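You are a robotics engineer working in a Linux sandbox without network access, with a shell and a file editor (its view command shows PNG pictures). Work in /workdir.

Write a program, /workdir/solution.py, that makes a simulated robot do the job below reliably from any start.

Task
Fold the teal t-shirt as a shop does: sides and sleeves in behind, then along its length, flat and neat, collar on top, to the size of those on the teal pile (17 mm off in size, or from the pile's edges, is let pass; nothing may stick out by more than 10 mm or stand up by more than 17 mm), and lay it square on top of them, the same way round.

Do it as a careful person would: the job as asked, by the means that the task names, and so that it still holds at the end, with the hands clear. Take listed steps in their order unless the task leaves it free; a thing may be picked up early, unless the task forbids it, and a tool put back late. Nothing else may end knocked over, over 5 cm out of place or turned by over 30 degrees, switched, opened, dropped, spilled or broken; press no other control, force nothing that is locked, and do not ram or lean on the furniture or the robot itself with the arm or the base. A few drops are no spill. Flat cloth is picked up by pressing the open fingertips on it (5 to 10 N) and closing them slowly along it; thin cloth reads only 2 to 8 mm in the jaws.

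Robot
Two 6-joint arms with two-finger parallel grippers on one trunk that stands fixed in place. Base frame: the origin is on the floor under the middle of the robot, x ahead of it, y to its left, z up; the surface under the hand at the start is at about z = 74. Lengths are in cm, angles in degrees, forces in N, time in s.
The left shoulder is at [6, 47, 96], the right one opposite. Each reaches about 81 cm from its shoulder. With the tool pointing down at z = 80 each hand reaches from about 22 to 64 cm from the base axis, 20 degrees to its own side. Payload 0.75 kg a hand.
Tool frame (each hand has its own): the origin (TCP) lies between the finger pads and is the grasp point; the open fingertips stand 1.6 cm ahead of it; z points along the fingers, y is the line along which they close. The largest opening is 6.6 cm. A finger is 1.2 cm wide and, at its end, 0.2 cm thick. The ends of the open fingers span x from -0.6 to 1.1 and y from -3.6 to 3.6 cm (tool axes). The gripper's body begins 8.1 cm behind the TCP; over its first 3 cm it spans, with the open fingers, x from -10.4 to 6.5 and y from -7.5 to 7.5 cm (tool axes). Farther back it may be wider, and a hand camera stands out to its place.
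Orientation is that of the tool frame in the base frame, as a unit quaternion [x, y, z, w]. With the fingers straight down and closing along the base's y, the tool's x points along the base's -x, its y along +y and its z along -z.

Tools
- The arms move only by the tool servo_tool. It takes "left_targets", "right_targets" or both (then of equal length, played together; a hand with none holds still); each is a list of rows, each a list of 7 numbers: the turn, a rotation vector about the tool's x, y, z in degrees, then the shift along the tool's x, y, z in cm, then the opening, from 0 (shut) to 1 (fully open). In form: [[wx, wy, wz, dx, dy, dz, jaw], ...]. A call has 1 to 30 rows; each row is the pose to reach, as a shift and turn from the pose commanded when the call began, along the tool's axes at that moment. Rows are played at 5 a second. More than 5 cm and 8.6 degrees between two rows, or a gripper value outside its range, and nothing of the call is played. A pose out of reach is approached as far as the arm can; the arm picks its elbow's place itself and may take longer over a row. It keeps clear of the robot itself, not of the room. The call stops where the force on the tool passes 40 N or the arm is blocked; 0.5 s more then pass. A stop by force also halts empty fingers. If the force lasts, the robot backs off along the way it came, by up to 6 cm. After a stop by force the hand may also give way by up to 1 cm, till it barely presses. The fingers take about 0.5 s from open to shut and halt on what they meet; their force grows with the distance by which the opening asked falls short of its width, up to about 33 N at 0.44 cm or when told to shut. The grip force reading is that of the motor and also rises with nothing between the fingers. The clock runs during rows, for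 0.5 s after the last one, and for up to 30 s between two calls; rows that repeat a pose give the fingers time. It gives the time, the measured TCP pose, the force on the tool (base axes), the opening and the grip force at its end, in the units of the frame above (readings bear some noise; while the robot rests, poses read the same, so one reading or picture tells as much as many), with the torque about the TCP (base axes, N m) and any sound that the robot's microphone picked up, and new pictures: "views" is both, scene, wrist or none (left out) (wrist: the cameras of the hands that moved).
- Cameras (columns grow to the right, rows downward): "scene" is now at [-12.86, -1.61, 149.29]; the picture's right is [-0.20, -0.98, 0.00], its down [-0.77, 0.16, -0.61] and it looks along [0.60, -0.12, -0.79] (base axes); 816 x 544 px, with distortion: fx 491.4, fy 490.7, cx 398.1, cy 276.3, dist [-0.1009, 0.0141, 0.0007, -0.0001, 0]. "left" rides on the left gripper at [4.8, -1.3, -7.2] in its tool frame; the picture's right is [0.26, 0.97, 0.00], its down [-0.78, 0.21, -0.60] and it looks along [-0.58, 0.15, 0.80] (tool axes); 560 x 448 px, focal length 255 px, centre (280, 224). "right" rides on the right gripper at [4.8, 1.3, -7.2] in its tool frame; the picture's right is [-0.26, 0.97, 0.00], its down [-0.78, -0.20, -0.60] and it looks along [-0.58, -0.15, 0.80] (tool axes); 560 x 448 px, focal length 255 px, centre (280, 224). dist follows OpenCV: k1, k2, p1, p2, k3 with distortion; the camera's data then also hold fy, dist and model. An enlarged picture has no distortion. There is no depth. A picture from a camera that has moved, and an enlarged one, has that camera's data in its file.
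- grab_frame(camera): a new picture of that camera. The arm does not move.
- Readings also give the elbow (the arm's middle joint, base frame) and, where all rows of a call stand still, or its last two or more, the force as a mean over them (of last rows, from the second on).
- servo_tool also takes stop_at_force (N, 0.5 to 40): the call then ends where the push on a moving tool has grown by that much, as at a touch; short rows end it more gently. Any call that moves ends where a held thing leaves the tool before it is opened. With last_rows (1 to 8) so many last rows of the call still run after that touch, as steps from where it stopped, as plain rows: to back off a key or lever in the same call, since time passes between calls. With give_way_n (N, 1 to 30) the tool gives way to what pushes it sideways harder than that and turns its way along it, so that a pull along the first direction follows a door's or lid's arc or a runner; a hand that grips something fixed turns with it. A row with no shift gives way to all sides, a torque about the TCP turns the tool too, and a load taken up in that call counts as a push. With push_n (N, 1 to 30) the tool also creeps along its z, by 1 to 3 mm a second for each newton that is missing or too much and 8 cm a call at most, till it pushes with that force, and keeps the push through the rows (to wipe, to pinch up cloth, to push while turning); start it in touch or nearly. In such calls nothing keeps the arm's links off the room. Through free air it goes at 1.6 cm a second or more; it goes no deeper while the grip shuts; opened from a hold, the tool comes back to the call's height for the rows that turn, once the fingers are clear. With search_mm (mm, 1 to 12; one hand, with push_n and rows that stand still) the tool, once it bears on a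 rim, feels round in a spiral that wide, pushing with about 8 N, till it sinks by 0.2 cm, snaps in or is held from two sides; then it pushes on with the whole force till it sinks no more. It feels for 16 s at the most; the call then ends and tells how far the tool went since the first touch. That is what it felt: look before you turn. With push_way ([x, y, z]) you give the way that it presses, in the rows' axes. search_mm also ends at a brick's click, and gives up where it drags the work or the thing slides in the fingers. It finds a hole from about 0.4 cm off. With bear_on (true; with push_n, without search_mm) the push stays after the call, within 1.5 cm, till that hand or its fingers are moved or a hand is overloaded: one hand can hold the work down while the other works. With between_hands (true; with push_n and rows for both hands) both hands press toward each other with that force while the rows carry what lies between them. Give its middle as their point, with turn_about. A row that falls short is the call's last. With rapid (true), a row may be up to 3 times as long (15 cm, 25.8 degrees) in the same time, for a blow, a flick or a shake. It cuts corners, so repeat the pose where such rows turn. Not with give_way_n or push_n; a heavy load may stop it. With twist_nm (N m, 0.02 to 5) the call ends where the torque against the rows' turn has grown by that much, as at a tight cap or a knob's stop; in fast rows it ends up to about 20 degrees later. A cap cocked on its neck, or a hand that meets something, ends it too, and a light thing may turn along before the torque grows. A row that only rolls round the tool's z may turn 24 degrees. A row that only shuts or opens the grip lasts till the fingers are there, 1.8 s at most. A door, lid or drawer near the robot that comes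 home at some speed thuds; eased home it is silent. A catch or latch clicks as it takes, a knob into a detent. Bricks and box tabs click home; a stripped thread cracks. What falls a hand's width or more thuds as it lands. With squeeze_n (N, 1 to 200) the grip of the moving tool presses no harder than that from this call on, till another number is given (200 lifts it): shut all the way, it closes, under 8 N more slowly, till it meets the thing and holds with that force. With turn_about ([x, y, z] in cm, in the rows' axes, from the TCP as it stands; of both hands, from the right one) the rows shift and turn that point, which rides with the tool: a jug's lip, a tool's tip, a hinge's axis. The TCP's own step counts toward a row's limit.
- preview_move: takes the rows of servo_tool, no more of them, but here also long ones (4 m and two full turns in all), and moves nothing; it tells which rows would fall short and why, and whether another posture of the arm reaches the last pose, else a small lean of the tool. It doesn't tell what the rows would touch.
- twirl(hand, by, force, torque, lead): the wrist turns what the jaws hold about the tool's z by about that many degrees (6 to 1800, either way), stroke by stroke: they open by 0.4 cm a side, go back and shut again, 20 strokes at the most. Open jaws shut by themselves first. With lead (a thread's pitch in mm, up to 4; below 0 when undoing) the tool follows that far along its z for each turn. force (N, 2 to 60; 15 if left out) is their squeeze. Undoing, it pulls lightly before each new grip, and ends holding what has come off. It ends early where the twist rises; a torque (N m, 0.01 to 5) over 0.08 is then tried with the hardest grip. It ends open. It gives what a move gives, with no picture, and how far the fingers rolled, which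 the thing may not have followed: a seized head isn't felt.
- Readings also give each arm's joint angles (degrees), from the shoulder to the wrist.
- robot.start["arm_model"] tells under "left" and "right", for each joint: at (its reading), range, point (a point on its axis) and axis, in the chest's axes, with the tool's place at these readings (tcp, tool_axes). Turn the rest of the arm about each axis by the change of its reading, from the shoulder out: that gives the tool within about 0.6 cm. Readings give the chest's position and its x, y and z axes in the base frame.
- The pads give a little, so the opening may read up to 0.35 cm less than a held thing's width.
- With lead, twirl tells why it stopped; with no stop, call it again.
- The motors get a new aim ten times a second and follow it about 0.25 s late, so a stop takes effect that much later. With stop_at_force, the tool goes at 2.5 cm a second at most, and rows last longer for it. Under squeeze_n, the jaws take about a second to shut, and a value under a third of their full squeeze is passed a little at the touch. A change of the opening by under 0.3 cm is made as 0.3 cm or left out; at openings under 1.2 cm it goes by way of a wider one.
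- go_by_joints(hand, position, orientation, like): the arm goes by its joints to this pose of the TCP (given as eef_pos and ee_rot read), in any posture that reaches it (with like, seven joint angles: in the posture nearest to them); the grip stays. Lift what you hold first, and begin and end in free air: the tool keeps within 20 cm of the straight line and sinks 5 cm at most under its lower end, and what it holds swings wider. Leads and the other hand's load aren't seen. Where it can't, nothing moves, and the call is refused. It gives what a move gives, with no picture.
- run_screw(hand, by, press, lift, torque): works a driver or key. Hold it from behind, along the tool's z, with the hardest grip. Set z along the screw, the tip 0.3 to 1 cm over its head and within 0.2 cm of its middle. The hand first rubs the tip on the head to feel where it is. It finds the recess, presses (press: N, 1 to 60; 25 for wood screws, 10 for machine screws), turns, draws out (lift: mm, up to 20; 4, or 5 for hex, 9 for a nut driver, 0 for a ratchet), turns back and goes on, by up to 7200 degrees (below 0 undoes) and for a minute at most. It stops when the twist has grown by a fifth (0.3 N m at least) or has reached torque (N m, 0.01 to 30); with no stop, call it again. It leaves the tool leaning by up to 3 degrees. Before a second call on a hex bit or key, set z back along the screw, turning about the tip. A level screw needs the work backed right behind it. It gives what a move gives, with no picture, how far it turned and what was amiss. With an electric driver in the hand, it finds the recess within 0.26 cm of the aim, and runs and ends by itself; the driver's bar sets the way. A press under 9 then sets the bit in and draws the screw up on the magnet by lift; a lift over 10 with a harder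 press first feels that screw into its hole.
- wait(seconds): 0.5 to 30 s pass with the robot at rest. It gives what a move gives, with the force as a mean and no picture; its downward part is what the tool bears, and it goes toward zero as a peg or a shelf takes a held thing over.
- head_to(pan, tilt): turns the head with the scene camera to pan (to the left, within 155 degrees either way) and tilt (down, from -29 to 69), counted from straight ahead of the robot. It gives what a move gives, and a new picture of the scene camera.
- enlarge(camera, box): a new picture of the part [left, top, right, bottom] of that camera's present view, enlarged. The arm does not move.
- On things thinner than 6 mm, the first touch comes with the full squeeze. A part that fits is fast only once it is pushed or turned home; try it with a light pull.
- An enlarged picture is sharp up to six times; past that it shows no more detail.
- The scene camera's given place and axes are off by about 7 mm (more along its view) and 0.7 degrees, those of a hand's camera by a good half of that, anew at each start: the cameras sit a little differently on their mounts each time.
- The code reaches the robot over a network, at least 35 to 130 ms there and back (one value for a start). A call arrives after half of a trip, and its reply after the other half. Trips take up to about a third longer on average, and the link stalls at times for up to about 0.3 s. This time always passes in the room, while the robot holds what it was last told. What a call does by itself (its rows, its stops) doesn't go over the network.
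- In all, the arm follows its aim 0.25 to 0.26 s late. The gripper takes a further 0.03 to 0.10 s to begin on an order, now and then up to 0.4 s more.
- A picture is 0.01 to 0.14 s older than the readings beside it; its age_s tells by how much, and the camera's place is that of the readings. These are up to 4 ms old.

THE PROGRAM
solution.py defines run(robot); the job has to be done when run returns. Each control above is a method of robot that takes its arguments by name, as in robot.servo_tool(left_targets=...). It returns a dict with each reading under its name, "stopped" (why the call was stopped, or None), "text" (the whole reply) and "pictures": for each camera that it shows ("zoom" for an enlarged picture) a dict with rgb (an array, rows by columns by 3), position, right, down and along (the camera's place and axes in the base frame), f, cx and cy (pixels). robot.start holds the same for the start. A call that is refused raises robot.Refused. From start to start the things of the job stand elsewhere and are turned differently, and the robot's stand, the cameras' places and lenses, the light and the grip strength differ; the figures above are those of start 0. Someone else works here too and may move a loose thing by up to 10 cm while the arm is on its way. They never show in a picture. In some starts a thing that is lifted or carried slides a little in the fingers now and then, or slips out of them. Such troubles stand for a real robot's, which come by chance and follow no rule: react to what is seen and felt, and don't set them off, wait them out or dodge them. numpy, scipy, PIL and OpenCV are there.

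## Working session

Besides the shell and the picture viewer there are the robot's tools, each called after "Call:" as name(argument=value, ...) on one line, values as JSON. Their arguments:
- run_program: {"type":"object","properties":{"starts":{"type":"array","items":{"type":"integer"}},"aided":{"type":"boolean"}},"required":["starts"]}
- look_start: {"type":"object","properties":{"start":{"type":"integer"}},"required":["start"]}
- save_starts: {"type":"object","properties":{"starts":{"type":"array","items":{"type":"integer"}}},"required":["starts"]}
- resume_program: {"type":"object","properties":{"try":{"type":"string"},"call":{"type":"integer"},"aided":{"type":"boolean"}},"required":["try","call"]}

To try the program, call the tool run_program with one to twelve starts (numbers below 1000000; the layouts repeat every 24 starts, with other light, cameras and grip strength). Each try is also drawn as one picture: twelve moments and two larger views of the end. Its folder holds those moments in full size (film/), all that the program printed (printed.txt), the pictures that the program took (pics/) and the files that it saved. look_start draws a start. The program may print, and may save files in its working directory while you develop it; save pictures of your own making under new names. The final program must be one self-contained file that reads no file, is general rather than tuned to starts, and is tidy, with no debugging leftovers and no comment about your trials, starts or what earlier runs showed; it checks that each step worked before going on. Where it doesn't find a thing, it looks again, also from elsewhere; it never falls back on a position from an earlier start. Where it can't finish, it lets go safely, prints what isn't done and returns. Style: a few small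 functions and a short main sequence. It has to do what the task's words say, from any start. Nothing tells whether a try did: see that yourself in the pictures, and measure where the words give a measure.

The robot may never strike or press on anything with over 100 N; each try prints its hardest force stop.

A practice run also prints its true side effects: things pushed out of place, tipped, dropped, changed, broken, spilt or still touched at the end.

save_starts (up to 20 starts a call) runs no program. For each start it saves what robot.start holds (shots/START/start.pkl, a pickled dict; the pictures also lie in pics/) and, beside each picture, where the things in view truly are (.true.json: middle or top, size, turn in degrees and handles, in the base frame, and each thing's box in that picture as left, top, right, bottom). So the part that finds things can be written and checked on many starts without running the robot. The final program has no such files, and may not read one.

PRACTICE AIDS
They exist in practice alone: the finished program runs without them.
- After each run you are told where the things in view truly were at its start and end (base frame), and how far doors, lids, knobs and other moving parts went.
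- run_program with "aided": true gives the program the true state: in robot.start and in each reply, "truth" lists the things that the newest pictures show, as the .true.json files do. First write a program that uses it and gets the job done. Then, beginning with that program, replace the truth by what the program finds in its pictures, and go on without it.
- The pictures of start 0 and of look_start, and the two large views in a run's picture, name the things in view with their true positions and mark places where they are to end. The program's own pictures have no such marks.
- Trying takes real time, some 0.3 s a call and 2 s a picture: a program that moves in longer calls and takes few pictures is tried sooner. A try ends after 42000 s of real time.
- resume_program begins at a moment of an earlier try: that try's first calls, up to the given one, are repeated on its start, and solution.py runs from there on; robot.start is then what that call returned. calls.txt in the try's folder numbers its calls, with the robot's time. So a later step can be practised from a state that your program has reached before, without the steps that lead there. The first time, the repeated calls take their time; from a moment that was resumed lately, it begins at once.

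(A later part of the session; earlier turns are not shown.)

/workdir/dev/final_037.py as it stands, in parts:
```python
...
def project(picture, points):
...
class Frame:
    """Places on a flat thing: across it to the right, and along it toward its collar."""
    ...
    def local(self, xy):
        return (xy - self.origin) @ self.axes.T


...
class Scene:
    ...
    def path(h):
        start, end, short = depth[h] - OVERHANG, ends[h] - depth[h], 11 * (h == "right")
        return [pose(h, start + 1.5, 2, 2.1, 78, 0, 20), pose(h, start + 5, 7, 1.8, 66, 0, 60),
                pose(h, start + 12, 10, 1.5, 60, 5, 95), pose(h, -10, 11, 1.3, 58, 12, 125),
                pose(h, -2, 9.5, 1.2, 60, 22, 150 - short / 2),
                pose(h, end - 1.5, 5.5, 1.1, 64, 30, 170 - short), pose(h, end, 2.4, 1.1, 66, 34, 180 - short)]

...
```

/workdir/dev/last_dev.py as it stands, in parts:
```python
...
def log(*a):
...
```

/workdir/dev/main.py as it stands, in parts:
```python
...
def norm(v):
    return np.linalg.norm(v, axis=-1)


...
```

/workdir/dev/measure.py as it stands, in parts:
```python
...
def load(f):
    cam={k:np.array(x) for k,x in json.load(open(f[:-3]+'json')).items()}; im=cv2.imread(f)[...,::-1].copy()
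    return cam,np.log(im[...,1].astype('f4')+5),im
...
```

```bash
cd /workdir && grep -E "flat|first fold|span|MISS|TROUBLE|strip" runs/047_start140/log.txt | cut -c1-220; echo; grep -E "flat|first fold|span|MISS|TROUBLE|strip|held|depth" runs/046_start140/log.txt | cut -c1-260; echo; for d in runs/034_* runs/035_*; do echo $d; grep -E "\] (flat|first fold|strip)" $d/log.txt | cut -c1-240 | tail -5; done | head -150
```

```text
[10|0] flat [41.44 39.32] [89.99 91.54 97.94  1.    1.    0.97] [-0.2  -0.38] face 0.015 umin -10.7 tip 2.19 True False
[10|0] first fold [ -9.96 -10.74] [10.6 10.6 10.5 10.5 10.5 10.5 10.5 10.6 10.2 10.   9.8]
[101|291] MISS cuff
[345|308] span 38.3 37.27900108944623
[563|324] flat [44.48 43.42] [87.06 84.56 79.02  0.86  1.    1.  ] [-2.35 -0.5 ] face 0.074 umin -15.7 tip 2.66 True False
[881|345] span 39.3 38.21392862653943
[1128|361] flat [40.7  39.39] [86.84 89.86 84.41  0.93  0.97  1.  ] [1.16 0.87] face 0.013 umin -8.7 tip 2.24 True False
[1291|375] span 38.3 36.09377440263181
[1486|391] flat [45.7  42.71] [83.66 85.61 70.55  0.95  1.    0.97] [-1.42  1.07] face 0.071 umin -16.7 tip 2.57 True False
[1717|412] span 39.3 36.94872623412143
[1927|428] flat [39.56 39.06] [88.61 92.05 89.04  0.95  1.    1.  ] [0.22 1.31] face 0.010 umin -7.7 tip 2.48 True False
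[1987|437] span 38.3 35.592462849642
[2179|453] flat [44.57 42.14] [78.05 90.06 71.43  0.76  1.    1.  ] [2.73 3.74] face 0.067 umin -13.6 tip 2.67 True False
[2409|474] span 39.3 35.47181226026224
[2635|491] flat [39.59 40.84] [ 86.66 103.48  87.22   0.88   1.     0.8 ] [2.78 4.59] face 0.013 umin -8.0 tip 2.01 True False
[2714|500] span 38.09451077696042 33.09451077696042
[2894|516] flat [49.8  37.89] [42.97 86.65 24.89  0.67  0.5   0.5 ] [10.59 13.09] face 0.032 umin -8.1 tip 7.52 False False
[2894|516] TROUBLE the shirt does not lie flat

[9|0] flat [41.44 39.32] [89.99 91.54 97.94  1.    1.    0.97] [-0.2  -0.38] face 0.015 umin -10.7 tip 2.19 True False
[9|0] first fold [ -9.96 -10.74] [10.6 10.6 10.5 10.5 10.5 10.5 10.5 10.6 10.2 10.   9.8]
[55|290] MISS cuff
[224|306] span 38.3 37.1862167694035
[432|322] flat [44.36 42.5 ] [81.11 77.83 74.34  0.98  1.    1.  ] [-1.47  0.01] face 0.070 umin -13.5 tip 2.76 True False
[649|340] span 39.3 37.66962914119813
[908|356] flat [41.   39.86] [87.73 89.22 84.95  0.98  1.    1.  ] [0.35 0.44] face 0.020 umin -9.2 tip 2.58 True True
[908|356] first fold [-8.99 -9.2 ] [8.9 9.1 9.2 9.3 9.2 9.1 9.  9.  9.  8.9 9. ]
[976|364] first fold [-8.99 -9.2 ] [8.9 9.1 9.2 9.3 9.2 9.1 9.  9.  9.  8.9 9. ]
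[1164|373] 04_z_held true pile [41.6, -22.4, 77.1] -88.0 seen [ 41.89 -22.43] -87.7542474269867
[1308|383] strip [39.86 39.96] [88.85 43.45 18.63  0.74] True [7.9 8.6 9.1 9.3 9.4 9.5 9.5 9.5 9.5 9.5 9.6 9.3 9.2 9.1] [ 8.7  9.8  9.5  8.9  8.8  8.7  8.4  8.9  9.3  9.2  9.8  9.9 10.   9.4]
[1310|383] 06_z_strip top_z 77.5
[1413|396] strip [37.99 50.57] [89.77 43.31 18.67  0.68] True [8.2 8.7 9.1 9.3 9.4 9.4 9.4 9.4 9.4 9.4 9.6 9.5 9.5 9.3] [9.7 9.6 9.3 8.9 8.8 8.7 8.6 9.2 9.5 9.3 9.8 9.9 9.9 9.2]
[1521|418] held at {'left': array([  6.61, -40.32]), 'right': array([ -7.05, -41.45])}
[1664|429] depth {'left': np.float64(6.5), 'right': np.float64(6.25)}
[1816|439] held at {'left': array([ 6.  , -6.01]), 'right': array([-6.28, -6.84])}

runs/034_start100
[3208|139] flat [44.32 41.34] [81.73 77.35 77.17  1.    1.    0.97] [-3.15 -0.35] face 0.043 umin -14.0 True False
[3848|172] flat [40.42 42.47] [90.2  90.49 90.26  1.    0.97  1.  ] [ 0.33 -0.24] face 0.014 umin -9.9 True True
[3848|172] first fold [ -9.59 -10.  ] [ 9.5  9.7 10.  10.1 10.1 10.1 10.   9.9  9.7  9.5  9.3]
[4164|191] strip [40.57 42.05] [87.23 43.11 18.14  0.39] True [7.6 8.3 8.9 9.3 9.  9.3 9.3 9.3 9.4 9.3 9.2 9.  8.9 8.5] [8.8 8.8 8.9 9.  8.9 9.  8.9 9.1 9.3 9.5 9.3 9.2 9.1 9. ]
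[4282|203] strip [37.72 50.83] [89.79 43.37 18.06  0.32] True [7.5 8.2 8.9 9.1 9.  9.2 9.3 9.3 9.3 9.3 9.1 9.  8.8 8.5] [8.8 8.9 8.9 8.9 8.9 8.9 8.9 9.  9.2 9.4 9.2 9.2 9.1 9.1]
runs/034_start101
runs/034_start102
[3140|160] flat [44.95 41.85] [80.49 76.32 79.46  0.98  1.    1.  ] [-1.77  0.13] face 0.046 umin -12.9 True False
[3838|198] flat [41.36 42.51] [84.02 89.72 62.8   1.    0.97  0.93] [2.   1.45] face 0.007 umin -8.6 True True
[3838|198] first fold [-9.22 -8.94] [8.4 8.9 9.2 9.2 9.1 9.1 9.2 9.2 9.2 9.1 9.1]
[4177|218] strip [39.69 42.64] [84.98 43.02 18.49  0.36] True [8.4 9.  9.2 9.3 9.4 9.6 9.5 9.2 9.  9.2 9.3 9.3 8.9 8.5] [9.4 9.2 9.2 9.3 9.1 9.4 9.3 9.1 9.3 9.5 9.4 9.2 8.9 8.9]
[4315|231] strip [37.6  51.03] [90.36 43.16 18.53  0.32] True [8.4 9.  9.1 9.2 9.3 9.6 9.6 9.3 9.1 9.2 9.4 9.4 9.1 8.7] [9.5 9.1 9.2 9.2 9.1 9.4 9.3 9.  9.3 9.5 9.6 9.4 9.1 9.1]
runs/034_start103
[3145|145] flat [45.1  41.66] [82.9  69.85 79.55  0.98  1.    1.  ] [-6.43 -0.13] face 0.036 umin -14.4 True False
[3932|182] flat [42.44 41.97] [85.84 83.65 82.51  0.98  1.    1.  ] [ 0.01 -1.24] face 0.008 umin -10.3 True True
[3932|182] first fold [-10.09  -9.93] [ 9.6  9.6  9.8 10.1 10.3 10.3 10.2 10.1 10.1 10.   9.8]
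[4212|201] strip [39.73 41.77] [85.96 44.5  18.81  0.38] True [8.3 9.1 9.4 9.5 9.6 9.6 9.6 9.5 9.6 9.8 9.6 9.  9.  9. ] [9.6 9.5 9.7 9.2 9.2 9.3 9.5 9.5 9.4 9.4 9.4 9.4 9.4 9.4]
[4326|213] strip [37.84 51.89] [90.03 44.43 18.81  0.32] True [8.4 9.1 9.5 9.5 9.4 9.5 9.5 9.5 9.6 9.7 9.6 9.  8.9 9. ] [9.6 9.6 9.5 9.3 9.3 9.3 9.4 9.4 9.4 9.4 9.4 9.3 9.4 9.4]
runs/034_start104
[3298|144] flat [43.88 40.3 ] [84.68 84.71 83.63  0.98  0.97  1.  ] [-2.06  0.8 ] face 0.049 umin -13.5 True False
[4122|180] flat [40.83 42.06] [89.21 91.6  86.64  0.98  1.    0.97] [0.69 0.43] face 0.011 umin -9.8 True True
[4122|180] first fold [ -9.75 -10.19] [ 9.7 10.  10.2 10.2 10.2 10.1 10.1 10.1  9.9  9.8  9.6]
[4425|200] strip [39.2  41.85] [90.19 42.84 18.46  1.1 ] True [7.7 8.7 9.  9.2 9.4 9.4 9.4 9.4 9.3 9.3 9.3 9.4 9.2 8.5] [10.2  9.6  9.3  9.2  8.8  8.8  8.6  8.9  9.1  9.2  8.8 10.1 10.3  9.7]
[4590|213] strip [37.8  50.29] [91.14 43.03 18.44  0.99] True [7.7 8.7 8.9 9.  9.3 9.3 9.4 9.3 9.3 9.3 9.4 9.5 9.3 8.7] [10.   9.4  9.2  9.1  8.8  8.8  8.6  9.   9.2  9.3  9.   9.8 10.2  9.6]
runs/034_start105
[2998|141] flat [44.42 41.43] [82.73 70.91 77.2   1.    1.    1.  ] [-6.85  0.37] face 0.045 umin -13.5 True False
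[3700|180] flat [41.92 42.24] [86.57 88.19 83.98  1.    0.97  1.  ] [ 0.29 -0.04] face 0.013 umin -10.2 True True
[3701|180] first fold [-10.17  -9.54] [ 8.9  9.3  9.4  9.9 10.3 10.3 10.3 10.1  9.9  9.9  9.7]
[4238|207] strip [40.59 42.06] [85.82 43.64 18.42  0.57] True [7.9 8.7 9.  9.1 9.3 9.6 9.6 9.7 9.7 9.5 9.1 8.8 8.7 8.2] [9.  9.1 9.3 9.2 9.2 9.2 9.2 9.3 9.3 9.1 8.9 9.1 9.3 9.3]
[4370|220] strip [37.67 51.33] [90.41 43.76 18.42  0.53] True [7.9 8.7 8.9 9.1 9.3 9.5 9.6 9.7 9.7 9.5 9.1 8.8 8.7 8.4] [9.  9.2 9.2 9.1 9.1 9.3 9.3 9.3 9.3 9.2 9.1 9.1 9.2 9.3]
runs/034_start106
[3468|161] flat [43.5  40.26] [85.94 72.58 85.34  0.98  0.97  1.  ] [-4.46 -0.36] face 0.010 umin -13.9 True False
[4971|223] flat [43.97 39.14] [79.29 98.56 76.11  0.98  0.5   1.  ] [-13.47  10.47] face 0.015 umin -13.0 False False
[6237|281] flat [44.19 41.99] [83.57 68.11 79.95  0.98  1.    0.97] [-6.33  0.28] face 0.007 umin -14.8 True False
[6637|306] flat [44.66 41.94] [85.26 77.97 83.51  0.86  1.    1.  ] [-3.84 -0.12] face 0.055 umin -14.5 True False
[7157|343] flat [41.16 42.82] [84.96 89.41 98.12  1.    1.    0.97] [2.32 1.81] face 0.007 umin -9.3 True False
runs/034_start107
[3332|168] flat [44.58 41.15] [82.99 66.55 76.98  0.98  0.97  1.  ] [-8.6   0.91] face 0.048 umin -13.9 True False
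[3975|201] flat [42.14 41.85] [86.9  87.66 83.96  0.98  1.    0.97] [ 0.5  -0.48] face 0.008 umin -10.2 True True
[3975|201] first fold [ -9.86 -10.27] [ 9.4  9.9 10.3 10.5 10.5 10.4 10.3 10.2  9.8  9.7  9.5]
[4375|226] strip [40.39 41.53] [86.46 43.72 18.43  0.33] True [8.2 8.8 9.2 9.5 9.4 9.5 9.5 9.4 9.1 9.1 9.3 9.4 8.7 8.4] [9.4 9.4 9.5 9.4 9.2 9.1 8.9 9.1 9.1 9.2 9.2 9.3 9.3 9.1]
[4525|238] strip [37.54 51.61] [90.2  43.94 18.28  0.3 ] True [8.3 8.7 9.1 9.3 9.3 9.4 9.4 9.3 9.1 9.  9.2 9.2 8.7 8.2] [9.2 9.3 9.4 9.3 9.1 9.1 9.  9.  9.  9.  9.1 9.2 9.1 9.1]
runs/034_start96
[3149|140] flat [30.76 36.68] [125.45 134.    99.92   0.55   0.5    0.8 ] [-6.79 23.33] face 0.010 umin -23.8 False False
runs/034_start97
[7080|332] flat [44.09 41.31] [81.01 70.28 71.41  0.98  1.    0.97] [-7.32  0.81] face 0.042 umin -12.1 True False
[7539|371] flat [40.93 42.87] [88.37 93.68 87.2   0.98  1.    1.  ] [0.66 0.01] face 0.011 umin -9.8 True True
[7539|371] first fold [-9.46 -9.98] [ 9.6  9.7  9.7  9.9 10.  10.1 10.2 10.   9.6  9.4  9.1]
[7904|394] strip [37.88 43.17] [90.6  44.07 18.46  0.36] True [7.6 8.5 9.  9.4 9.4 9.4 9.4 9.5 9.5 9.6 9.6 9.1 8.8 8.6] [9.2 9.2 9.2 9.3 9.2 9.1 9.1 9.2 9.3 9.3 9.2 9.3 9.5 9.5]
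[7980|408] strip [37.6  51.49] [90.03 44.12 18.43  0.37] True [7.6 8.5 9.1 9.3 9.4 9.4 9.5 9.4 9.5 9.5 9.6 9.2 8.8 8.8] [8.8 9.  9.1 9.1 9.2 9.1 9.2 9.3 9.4 9.3 9.2 9.2 9.3 9.4]
runs/034_start98
[5088|226] flat [43.51 38.8 ] [77.41 56.95 76.42  0.98  1.    1.  ] [-10.02   1.55] face 0.050 umin -11.3 True False
[5890|263] flat [40.76 42.52] [88.35 85.82 83.68  0.95  1.    1.  ] [-1.71 -0.69] face 0.012 umin -8.8 True True
[5890|263] first fold [-7.56 -7.34] [7.2 7.3 7.4 7.4 7.5 7.5 7.6 7.6 7.4 7.6 7.3]
[6179|283] strip [40.88 42.84] [87.17 43.59 18.48  0.43] True [9.1 9.2 9.3 9.6 9.5 9.7 9.5 9.4 9.1 9.1 8.9 8.8 8.7 8.7] [8.8 9.6 9.6 9.6 9.3 9.2 9.  9.1 9.2 9.3 9.2 9.  8.7 8.7]
[6294|295] strip [37.96 51.36] [90.64 43.5  18.85  0.32] True [9.2 9.4 9.3 9.5 9.6 9.7 9.7 9.4 9.2 9.3 9.2 9.3 9.5 9.6] [8.9 9.5 9.6 9.6 9.3 9.4 9.3 9.3 9.5 9.6 9.5 9.4 9.2 9.2]
runs/034_start99
[5789|285] flat [42.05 41.26] [87.9  84.39 89.66  0.98  1.    0.97] [-1.87  0.41] face 0.048 umin -15.4 True False
[6445|322] flat [40.85 42.62] [87.69 89.82 82.87  0.88  1.    1.  ] [-0.    0.43] face 0.010 umin -9.0 True False
runs/035_start108
[10194|452] flat [44.27 42.75] [84.37 74.31 78.34  0.98  1.    1.  ] [-5.28 -0.76] face 0.067 umin -14.5 True False
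[10858|486] flat [41.02 39.47] [88.42 90.97 88.42  0.98  1.    1.  ] [0.89 0.98] face 0.015 umin -9.2 True True
[10858|486] first fold [-9.06 -9.73] [9.4 9.5 9.6 9.6 9.6 9.7 9.6 9.4 9.3 9.2 8.8]
[11215|510] strip [40.1  39.69] [88.39 43.37 17.56  0.35] True [8.2 8.7 8.7 8.8 9.1 9.  9.1 9.1 9.  8.8 8.6 8.5 8.2 8.1] [9.3 9.2 8.9 8.8 8.7 8.8 8.8 8.8 8.3 8.7 8.8 8.8 8.7 8.7]
[11349|523] strip [38.26 51.57] [90.25 43.51 17.7   0.19] True [8.2 8.9 8.9 8.9 8.9 8.9 9.  9.  8.9 8.9 8.8 8.7 8.5 8.3] [9.1 9.2 8.9 8.7 8.8 8.9 8.9 8.9 8.6 8.9 9.  8.8 8.6 8.5]
runs/035_start109
[4006|199] strip [39.43 39.18] [88.87 43.28 18.51  0.36] True [8.  8.7 9.2 9.5 9.5 9.5 9.6 9.5 9.5 9.3 9.1 8.9 8.9 9.1] [9.3 9.3 9.3 9.2 9.2 9.5 9.3 9.  9.1 9.2 9.3 9.5 9.2 8.9]
[4172|211] strip [37.86 51.04] [88.99 43.56 18.38  0.29] True [8.1 8.6 9.1 9.3 9.4 9.4 9.5 9.4 9.5 9.3 9.1 8.9 8.8 9. ] [9.3 9.2 9.2 9.1 9.2 9.3 9.2 9.  9.1 9.2 9.3 9.4 9.1 8.7]
[10907|510] flat [43.63 38.42] [81.88 66.65 74.11  1.    0.9   1.  ] [-5.93  1.12] face 0.010 umin -13.1 True False
[11214|532] flat [44.81 40.87] [82.3  78.05 68.25  0.98  0.72  0.95] [-1.1   6.72] face 0.017 umin -13.2 True False
[11544|557] flat [43.16 36.31] [ 74.39 102.11  67.02   0.9    0.9    1.  ] [4.91 8.23] face 0.006 umin -9.8 False False
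runs/035_start110
[2535|140] flat [44.95 40.23] [80.17 77.8  77.87  1.    1.    0.97] [-1.81 -0.26] face 0.063 umin -13.3 True False
[3414|177] flat [40.81 39.75] [87.92 90.4  65.95  0.98  0.97  0.88] [ 0.36 -0.29] face 0.009 umin -9.2 True True
[3414|177] first fold [-8.77 -9.53] [9.  9.4 9.4 9.5 9.3 9.3 9.3 9.2 8.9 8.8 8.5]
[3744|197] strip [39.51 39.72] [88.02 44.04 18.93  0.17] True [8.8 9.4 9.5 9.5 9.6 9.6 9.6 9.6 9.5 9.4 9.4 9.5 9.4 8.8] [10.   9.5  9.5  9.4  9.4  9.4  9.5  9.5  9.5  9.6  9.5  9.4  9.4  9.3]
[3864|210] strip [38.06 51.63] [89.55 44.36 18.84  0.13] True [8.9 9.4 9.5 9.4 9.5 9.5 9.5 9.4 9.4 9.3 9.4 9.5 9.5 9.1] [9.9 9.4 9.3 9.3 9.3 9.3 9.4 9.5 9.5 9.5 9.5 9.5 9.4 9.3]
runs/035_start111
[2520|148] flat [43.53 39.75] [81.1  61.29 74.16  0.98  1.    1.  ] [-10.22   1.45] face 0.064 umin -12.9 True False
[3340|186] flat [40.81 39.78] [91.37 93.52 88.81  1.    0.97  1.  ] [-0.45 -0.  ] face 0.008 umin -10.2 True True
[3340|186] first fold [-9.17 -9.85] [9.4 9.5 9.7 9.6 9.8 9.9 9.8 9.7 9.4 9.1 8.9]
[3709|206] strip [37.88 39.79] [92.39 43.41 17.58  0.64] True [7.6 8.4 8.7 8.8 8.8 9.1 9.2 9.3 9.1 8.8 8.7 8.6 8.4 8.3] [8.4 8.9 9.  8.9 8.8 8.8 8.6 8.4 8.5 8.6 8.6 9.  9.4 9.3]
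[3859|220] strip [37.82 51.25] [90.45 43.69 17.7   0.33] True [7.6 8.4 8.8 8.8 8.8 8.9 9.1 9.2 9.1 8.8 8.8 8.8 8.8 8.7] [8.1 8.7 8.9 8.8 8.8 8.9 8.9 8.7 8.7 8.8 8.8 9.  9.1 9.1]
runs/035_start112
[2922|154] flat [44.24 40.58] [83.53 62.56 78.85  1.    1.    0.95] [-9.17  1.33] face 0.069 umin -13.5 True False
[3638|193] flat [41.99 38.26] [85.99 87.72 84.04  0.95  1.    1.  ] [-0.09  0.67] face 0.013 umin -9.1 True True
[3638|193] first fold [-8.68 -8.87] [8.7 8.7 8.7 8.9 8.9 8.9 8.9 8.8 8.7 8.6 8.6]
[3971|214] strip [41.45 37.77] [83.44 42.39 17.69  0.37] True [8.3 8.7 8.8 8.9 9.  9.  9.1 9.1 9.  8.8 8.7 8.6 8.3 8.3] [9.  8.9 8.8 8.8 8.8 9.  9.  9.1 9.  8.4 8.7 8.8 8.8 8.8]
[4169|228] strip [37.72 49.9 ] [90.08 42.72 17.83  0.3 ] True [8.2 8.6 8.8 8.9 9.1 9.2 9.2 9.2 9.2 9.1 8.8 8.5 8.3 8.3] [9.  9.  8.9 8.8 8.9 9.  9.1 9.1 9.  8.6 8.8 8.9 8.7 8.8]
runs/035_start113
[3658|207] flat [44.64 40.57] [83.61 86.34 81.59  0.86  1.    1.  ] [-0.64  1.15] face 0.067 umin -14.1 True False
[4430|243] flat [41.89 39.43] [85.   88.42 81.2   0.98  1.    1.  ] [0.49 1.06] face 0.008 umin -8.6 True True
[4430|243] first fold [-8.79 -8.6 ] [8.4 8.5 8.6 8.7 8.8 8.9 8.8 8.8 8.7 8.6 8.8]
[4793|262] strip [40.69 39.41] [85.35 43.15 18.53  0.27] True [8.2 8.8 9.2 9.2 9.3 9.4 9.4 9.4 9.4 9.3 9.3 9.3 9.2 9.1] [9.2 9.  9.1 9.2 9.2 9.2 9.2 9.4 9.5 9.5 9.3 9.3 9.3 9.2]
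[4966|275] strip [37.93 50.75] [89.53 43.38 18.27  0.24] True [8.2 8.7 9.  9.1 9.2 9.3 9.3 9.3 9.3 9.3 9.2 9.1 9.2 9.2] [8.9 8.8 9.1 9.1 9.1 9.  9.  9.2 9.4 9.4 9.2 9.2 9.3 9.4]
runs/035_start114
[2430|140] flat [44.8  39.23] [82.19 55.28 77.81  0.98  1.    0.97] [-11.51   2.64] face 0.077 umin -14.4 True False
[3281|178] flat [42.03 38.88] [85.22 87.48 90.24  0.98  1.    0.65] [1.65 0.33] face 0.013 umin -8.4 True False
runs/035_start115
[2413|138] flat [43.96 40.85] [79.48 68.98 75.77  1.    1.    0.97] [-5.21 -0.56] face 0.071 umin -12.0 True False
[3122|170] flat [40.88 40.03] [86.62 91.25 87.51  0.98  0.97  0.95] [1.74 0.36] face 0.009 umin -9.5 True True
[3122|170] first fold [ -9.68 -10.5 ] [ 9.7 10.2 10.4 10.5 10.5 10.4 10.3 10.1  9.9  9.6  9.4]
[3696|202] strip [39.43 40.19] [86.75 44.15 17.94  0.26] True [7.8 8.7 8.9 9.  9.1 9.1 9.2 9.2 9.1 9.1 9.2 9.  8.4 8.2] [9.3 9.1 9.  9.  9.  9.1 9.  8.9 8.7 8.9 8.9 9.1 9.  8.8]
[3824|215] strip [37.88 51.9 ] [89.93 44.33 17.85  0.27] True [7.7 8.4 8.7 8.9 9.  9.1 9.1 9.1 9.1 9.1 9.2 9.  8.6 8.1] [9.2 8.9 8.9 9.  8.9 8.9 8.9 8.8 8.7 8.9 9.  9.1 9.  8.9]
runs/035_start116
[2533|156] flat [42.75 41.9 ] [87.21 93.82 82.58  0.98  0.72  0.97] [-3.86  9.59] face 0.064 umin -14.1 False False
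[9236|422] flat [45.54 38.05] [72.95 93.84 68.58  0.98  0.5   1.  ] [-7.94 10.62] face 0.007 umin -12.3 False False
runs/035_start117
[2995|165] flat [45.29 40.19] [80.03 89.66 71.92  0.98  0.55  1.  ] [-9.84  7.43] face 0.071 umin -12.9 False False
runs/035_start118
[6885|364] flat [43.13 39.41] [79.62 96.25 75.86  1.    0.5   0.97] [-5.25  8.62] face 0.073 umin -13.7 False False
runs/035_start119
[7390|342] flat [45.55 39.03] [73.7  34.84 70.99  1.    0.7   1.  ] [-13.29   7.85] face 0.016 umin -12.4 False False
```

```bash
cd /workdir && python3 dev/widths2.py runs/031_* runs/034_* runs/035_* runs/046_* 2>&1 | tail -40; cat dev/sleeves.py; cat dev/aids.txt | head -120
```

```text
/031_start84 skew -76 strip 18.6 at shoulder 17.5 max 22.6 [21.2 21.3 21.  21.1 21.5 22.  22.2 22.3 21.8 18.1] top 81.9
/031_start85 skew -19 strip 19.63 at shoulder 19.7 max 23.3 [22.9 23.  22.7 22.  21.5 20.9 20.2 19.6 19.2 16.3] top 82.7
/031_start86 skew -76 strip 19.48 at shoulder 19.4 max 23.7 [20.7 20.9 21.3 21.7 22.4 23.  23.2 23.5 23.6 21.1] top 82.0
/031_start87 skew -104 strip 19.84 at shoulder 19.5 max 23.4 [21.3 22.2 23.2 23.3 22.8 22.6 22.3 21.8 19.7 18.8] top 82.3
/031_start88 skew   8 strip 18.81 at shoulder 17.7 max 20.6 [19.2 19.5 19.5 19.7 20.1 20.2 20.2 19.9 19.4 17.9] top 81.8
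/031_start90 skew   7 strip 19.08 at shoulder 18.3 max 21.7 [19.9 20.6 20.3 20.3 20.6 21.1 21.5 20.9 20.8 17.3] top 81.7
/031_start91 skew   1 strip 18.25 at shoulder 18.6 max 22.5 [19.3 19.7 20.3 20.9 21.4 21.6 21.9 21.8 21.2 18.4] top 81.5
/031_start93 skew   1 strip 18.91 at shoulder 19.9 max 21.4 [19.9 20.1 20.4 20.5 20.7 21.  21.2 21.1 19.8 18.6] top 82.4
034_start100 skew  -3 strip 18.06 at shoulder 17.1 max 21.4 [19.9 20.  20.4 20.5 20.7 21.1 21.  20.7 19.8 18.6] top 81.7
034_start102 skew  11 strip 18.53 at shoulder 18.1 max 21.7 [19.6 19.6 19.6 20.  20.3 21.1 21.6 21.5 20.6 19.9] top 82.0
034_start103 skew  -6 strip 18.81 at shoulder 18.7 max 21.4 [18.1 19.  19.6 20.2 20.6 20.9 21.4 21.2 20.5 19.7] top 82.1
034_start104 skew   4 strip 18.44 at shoulder 18.1 max 20.2 [19.5 19.5 19.6 19.4 19.7 19.8 20.  19.9 19.4 18.1] top 81.8
034_start105 skew   8 strip 18.42 at shoulder 17.9 max 21.0 [18.6 18.9 19.5 19.7 19.9 20.4 21.  20.7 20.1 19.5] top 81.8
034_start107 skew -10 strip 18.28 at shoulder 18.0 max 21.6 [18.  19.2 19.8 20.3 20.7 21.2 21.1 21.1 20.6 20. ] top 81.8
/034_start97 skew  22 strip 18.43 at shoulder 17.5 max 20.7 [18.1 19.1 19.4 19.9 20.1 20.4 20.7 20.7 20.4 19.7] top 81.7
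/034_start98 skew   2 strip 18.85 at shoulder 18.9 max 21.7 [19.2 19.9 20.  20.1 20.8 21.4 21.5 21.6 20.9 20.4] top 82.6
035_start108 skew  -1 strip 17.7 at shoulder 18.1 max 21.3 [18.  18.9 19.  19.2 20.1 20.8 21.1 21.1 20.4 19.5] top 82.2
035_start109 skew -74 strip 18.38 at shoulder 17.8 max 21.7 [20.5 20.1 19.9 20.7 21.2 21.3 21.5 21.3 20.5 17.8] top 81.7
035_start110 skew  -4 strip 18.84 at shoulder 18.8 max 22.3 [19.5 19.6 20.  20.3 20.6 21.3 21.7 22.3 21.4 20.5] top 81.6
035_start111 skew  -9 strip 17.7 at shoulder 17.1 max 20.4 [19.2 19.6 19.5 19.5 19.6 19.6 20.  20.4 19.2 17.8] top 81.4
035_start112 skew -79 strip 17.83 at shoulder 17.6 max 22.7 [20.3 20.6 21.2 21.8 22.4 22.6 21.4 20.7 20.2 18.9] top 81.5
035_start113 skew -78 strip 18.27 at shoulder 17.5 max 23.0 [20.7 21.3 21.4 21.8 22.1 22.4 22.9 22.5 21.9 21.4] top 81.4
035_start115 skew -11 strip 17.85 at shoulder 17.3 max 20.9 [18.3 18.7 19.6 20.2 20.3 20.6 20.9 20.7 20.2 19.6] top 81.4
046_start140 skew -82 strip 18.67 at shoulder 18.3 max 21.4 [20.1 20.5 20.7 20.8 20.7 20.8 21.2 21.3 20.7 19.2] top 81.7
import sys,glob,json,cv2,pickle,re,numpy as np
sys.path.insert(0,'/workdir/dev')
import final_037 as P
np.set_printoptions(suppress=True,precision=1)
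xy=P.to_table(np.stack(np.meshgrid(np.arange(1360),np.arange(740)),-1))
def view(s,n):
    f=f'runs/037_start{s}/pics/{n:03d}_zoom.png'
    cam={k:np.array(x) for k,x in json.load(open(f[:-3]+'json')).items()}
    p=P.project(cam,np.dstack([xy,xy[...,0]*0+74.3])).astype('f4'); v=cv2.remap(cv2.imread(f),p[...,0],p[...,1],cv2.INTER_LINEAR)[...,::-1].copy()
    return v,max(P.outlines(P.teal(v),120),key=lambda o:o[:,1].max())
cases=[(f'037_{s} {t}',*view(s,n)) for s,n,t in ((132,161,''),(133,126,'miss bump'),(134,122,''),(135,135,''),(136,140,''),(137,306,'MISS'),(137,541,'miss bump'),(138,125,''),(139,124,''),(141,171,''),(142,131,''),(143,186,''),(140,183,'MISS'))]
for d in sorted(glob.glob('runs/03[45]_start*')):
    L=open(d+'/log.txt').read()
    if 'first fold' not in L: continue
    name=re.findall(r'look (\d+_flat_shirt)',L[:L.index('first fold')])[-1]; t=re.findall(r'z_laid TRUE (\S+)',L)[1]; o=re.search(r'o(0\.\d\d) g\d+[^|\n]*\n\S+ (\d+_z_held|MISS)',L[L.index('first fold'):])
    cases.append((f'{d[5:]} {t} o{o[1]} {o[2][-4:]}',cv2.imread(f'{d}/{name}.png')[...,::-1].copy(),pickle.load(open(f'{d}/{name}.pkl','rb'))[0]))
for name,v,o in cases:
    s=P.FlatShirt(v,o); g=s.sleeve(22.2,-11.5); F=P.Frame(g,s.top.heading-90+10); loc=F.local(o); loc=loc[loc[:,1]>-3]
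    print(f'{name:32} grip in yoke',s.top.local(g),'from collar %.1f'%P.norm(g-s.top(5,0)),'turn %3.0f'%(s.sleeve.heading-s.top.heading),'bite',P.rim(loc,[-1,0,1]),'max %.1f at %.1f'%(loc[:,1].max(),loc[loc[:,1]>loc[:,1].max()-.3,0].mean()),'area',round(P.area(o)))
import os, pickle, time, inspect
START = int(os.getcwd().split('start')[-1].split('_')[0]) if 'start' in os.getcwd() else -1
T0 = time.time(); LOG = open('log.txt', 'w'); N = [0]; NOW = [0]
np.set_printoptions(suppress=True, linewidth=200, precision=2)
def log(*a):
    if a and isinstance(a[0], str) and a[0] == 'move':
        arms = a[1]; r = arms.reply; s = f"  t={r['time']:.1f}"; NOW[0] = r['time']
        for h in a[2]:
            p, R = arms.pose(h); q, Q, j = arms.aim[h]
            s += f" | {h[0]} {np.round(q-[0,0,74],1)} e{np.round(p-q,1)} lean{np.degrees(np.arccos(np.clip(-Q[2,2],-1,1))):.0f} F{np.round(r[h+'_ft_force']).astype(int)} T{np.round(r[h+'_ft_torque'],2)} o{r[h+'_opening']:.2f} g{r[h+'_gripper_force']:.0f}"
        extra = [l for l in r['text'].split('\n') if not l.startswith(('time', 'left_', 'right_', 'chest', 'head', 'left joints', 'right joints'))]
        print(s, *extra, file=LOG, flush=True)
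    else: print(f'[{time.time()-T0:.0f}|{NOW[0]:.0f}]', *a, file=LOG, flush=True)
def dump(tag, *a):
    N[0] += 1; name = f'{N[0]:02d}_{tag}'
    if isinstance(a[0], np.ndarray) and a[0].ndim == 3:
        cv2.imwrite(name + '.png', a[0][..., ::-1]); a = a[1:]
    pickle.dump(a, open(name + '.pkl', 'wb')); return name
def truth(rep, name='teal t-shirt'):
    ts = [t for t in rep.get('truth', []) if (t['name'] == name if name != 'folded' else name in t['name'])]
    return max(ts, key=lambda t: t.get('centre', [0, 0, 0])[2]) if ts else None
def note(scene):
    tag = [f.function for f in inspect.stack()[2:] if f.function != 'look'][0]; t = truth(scene.eye.reply)
    log('look', dump(tag, scene.view, scene.shirt, t, scene.pile.origin, scene.pile.heading, truth(scene.eye.reply, 'folded')), 'area', round(area(scene.shirt)), 'top_z', t and t['top_z'])
def close_up(scene, c, tag, r=1):
    p = scene.eye.picture([at(c + [a * r, b * r], z) for a in (-16, 16) for b in (-18, 18) for z in (0, 6)]); t = truth(scene.eye.reply); P = scene.pile; f = truth(scene.eye.reply, 'folded')
    name = dump('z_' + tag, p['rgb'], {k: v for k, v in p.items() if k != 'rgb'}, t, P.origin, P.heading, f)
    if f: log(name, 'true pile', f['centre'], f['yaw'] + 90, 'seen', P.origin, P.heading)
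    if t and tag in ('strip', 'one'): log(name, 'top_z', t['top_z'])
    elif t and tag != 'held': log(name, 'TRUE', t['top_z'], P.local(np.array(t['corners'])[:, :2]).round(1).tolist(), P.local(np.array(t['neck'][:2])), P.local(np.array(t['own_corners'])[:, :2]).round(1).tolist())
def verdict(scene, outline): close_up(scene, scene.pile.origin, 'laid', .9)
def height_now(scene, tag):
    scene.eye.picture([at(scene.pile.origin + [a, b], z) for a in (-16, 16) for b in (-18, 18) for z in (0, 6)]); t = truth(scene.eye.reply); log('PAT', tag, t and t['top_z'])
def wrist_picture(scene, tag):
    p = scene.arms.robot.grab_frame(camera='right')['pictures']['right']; P = scene.pile
    dump('w_' + tag, p['rgb'], {k: v for k, v in p.items() if k != 'rgb'}, P.origin, P.heading); scene.arms.park('right')
def wrist_left(scene):
    dump('w_left', scene.arms.robot.grab_frame(camera='left')['pictures']['left']['rgb'])
def side_view(scene):
    xy = scene.pile.origin + [0, -25]; R = tool(88, 42)
    scene.arms.move({'right': [(at(xy, 18), R, 1)]}, step=FAST); scene.arms.move({'right': [(at(xy, 10), R, 1)] * 2}); wrist_picture(scene, 'side')
def top_view(scene):
    c = scene.pile.origin; b = bearing('right', c); R = tool(b, -8); xy = c - 3 * way(b)
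    scene.arms.move({'right': [(at(xy, 32), R, 1)] * 2}, step=FAST); wrist_picture(scene, 'top')
def peek(arms, tag):
    if V.get('peek'): dump('p_' + tag, arms.robot.grab_frame(camera='left')['pictures']['left']['rgb'])
def overdue(scene): return time.time() - T0 > V['real']
exec(VARIANTS)
```

```bash
cd /workdir && python3 - <<'E'
import glob,pickle,numpy as np
for d in sorted(glob.glob('runs/03[45]_start*'))+['runs/046_start140']:
    fs=sorted(glob.glob(d+'/*z_laid.pkl'))
    if len(fs)<2: continue
    cam,t,po,ph,ft=pickle.load(open(fs[-1],'rb'))
    if not t: continue
    if d.endswith('100'): print(t); print(ft)
    c=np.array(t['corners'])[:,:2]; print(d,t.get('size'),np.linalg.norm(c-np.roll(c,1,0),axis=1).round(1),t['top_z'])
E
ls runs/037_start132; tail -30 runs/037_start132/printed.txt
```

```text
{'name': 'teal t-shirt', 'centre': [44.8, -30.6, 79.4], 'corners': [[35.6, -22.2, 78.1], [36.4, -41.7, 78.4], [57.3, -37.2, 78.6], [56.6, -22.6, 78.8]], 'top_z': 81.8, 'own_corners': [[53.8, -26.3, 79.1], [52.8, -33.7, 78.8], [42.7, -30.2, 78.6], [39.9, -27.9, 79.1]], 'lies_open': 0.3, 'neck': [57.4, -28.2, 78.6]}
None
runs/034_start100 None [21.  19.5 21.4 14.6] 81.8
runs/034_start102 None [19.9 18.5 21.4 17.5] 82.0
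runs/034_start103 None [18.5 19.9 16.9 21. ] 82.1
runs/034_start104 None [19.3 19.5 16.9 20.4] 81.8
runs/034_start105 None [21.1 18.6 19.1 18.6] 81.8
runs/034_start107 None [21.  18.6 19.4 18.4] 81.9
runs/034_start97 None [22.  17.5 19.7 16.7] 81.7
runs/034_start98 None [19.9 18.6 18.8 19.3] 82.5
runs/035_start108 None [18.4 18.8 17.5 19.9] 82.2
runs/035_start109 None [19.7 16.4 21.7 18.8] 81.7
runs/035_start110 None [19.6 19.6 18.7 20.4] 81.6
runs/035_start111 None [19.3 20.5 13.8 23.3] 81.4
runs/035_start112 None [20.1 16.3 20.6 18.8] 81.5
runs/035_start113 None [19.5 19.5 19.7 19.5] 81.4
runs/035_start115 None [18.1 20.8 16.2 20.9] 81.6
runs/046_start140 None [18.5 18.7 19.1 18.4] 81.7
calls.txt
film
film.png
pics
printed.txt
solution.py
The shirt lies folded on the pile.
```

```bash
cd /workdir && cat > dev/stripview.py <<'E'
import sys,glob,pickle,re,cv2,numpy as np
sys.path.insert(0,'/workdir/dev')
import final_037 as P
from final_037 import Frame,project
np.set_printoptions(suppress=True,precision=1,linewidth=200)
T=[]
for d in sys.argv[1:]:
    L=open(d+'/log.txt').read(); f=sorted(glob.glob(d+'/*z_strip.pkl'))
    if not f: continue
    cam,t,po,ph,ft=pickle.load(open(f[0],'rb')); m=re.search(r'\] strip \[([^]]*)\] \[([^]]*)\]',L); o=np.array(m[1].split(),float); h,l,w,b=np.array(m[2].split(),float)
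    a=np.array(re.findall(r'first fold \[([^]]*)\]',L[:m.start()])[-1].split(),float); F=Frame(o,h)
    u,v=np.meshgrid(np.arange(-13,13,.07),np.arange(2,-46,-.07)); xy=F(np.dstack([u,v])); p=project(cam,np.dstack([xy,u*0+75])).astype('f4')
    im=cv2.remap(cv2.imread(f[0][:-3]+'png'),p[...,0],p[...,1],cv2.INTER_CUBIC); im=np.clip(im.astype(float)*1.35,0,255).astype('u1')
    cv2.putText(im,f'{d[-7:]} a{-a[0]:.1f} w{w:.1f}',(3,14),0,.55,(0,0,255)); T.append(im)
    print(d,a,w,F.local(np.array(t['own_corners'])[:,:2]).round(1).tolist(),F.local(np.array(t['neck'][:2])))
T+=[T[0]*0]*(-len(T)%5); cv2.imwrite('/workdir/tmp/a.jpg',np.vstack([np.hstack(T[i:i+5]) for i in range(0,len(T),5)]))
E
python3 dev/stripview.py runs/034_start{100,103,104,105,107} runs/035_start{111,112,115,108} runs/046_start140
```

```text
runs/034_start100 [ -9.6 -10. ] 18.14 [[3.0, -42.8], [-2.8, -42.7], [4.0, -13.9], [-5.7, -11.2]] [ 1.7 -1.1]
runs/034_start103 [-10.1  -9.9] 18.81 [[3.7, -44.4], [-1.6, -42.5], [4.6, -12.9], [-5.5, -11.6]] [ 1.4 -1.5]
runs/034_start104 [ -9.8 -10.2] 18.46 [[4.7, -42.8], [-3.1, -42.9], [5.6, -11.8], [-5.0, -11.0]] [ 1.7 -1.2]
runs/034_start105 [-10.2  -9.5] 18.42 [[4.2, -42.5], [-3.2, -42.5], [4.5, -13.0], [-5.3, -12.0]] [ 1.3 -0.9]
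runs/034_start107 [ -9.9 -10.3] 18.43 [[2.4, -43.1], [-2.0, -42.4], [4.3, -12.3], [-5.5, -11.7]] [ 1.9 -0.9]
runs/035_start111 [-9.2 -9.8] 17.58 [[2.9, -42.7], [-3.6, -43.3], [2.5, -13.9], [-5.3, -10.8]] [ 1.5 -0.9]
runs/035_start112 [-8.7 -8.9] 17.69 [[3.7, -43.0], [-3.0, -41.8], [4.6, -12.4], [-3.8, -11.4]] [ 0.4 -0.6]
runs/035_start115 [ -9.7 -10.5] 17.94 [[4.0, -44.0], [-2.2, -43.0], [4.8, -13.5], [-5.1, -12.0]] [ 1.5 -1.1]
runs/035_start108 [-9.1 -9.7] 17.56 [[2.8, -43.0], [-3.3, -43.4], [4.8, -12.8], [-4.9, -9.5]] [-0.1 -1.4]
runs/046_start140 [-9.  -9.2] 18.63 [[6.5, -42.8], [-5.0, -43.5], [5.1, -12.9], [-3.7, -9.6]] [ 0.4 -2.1]
```

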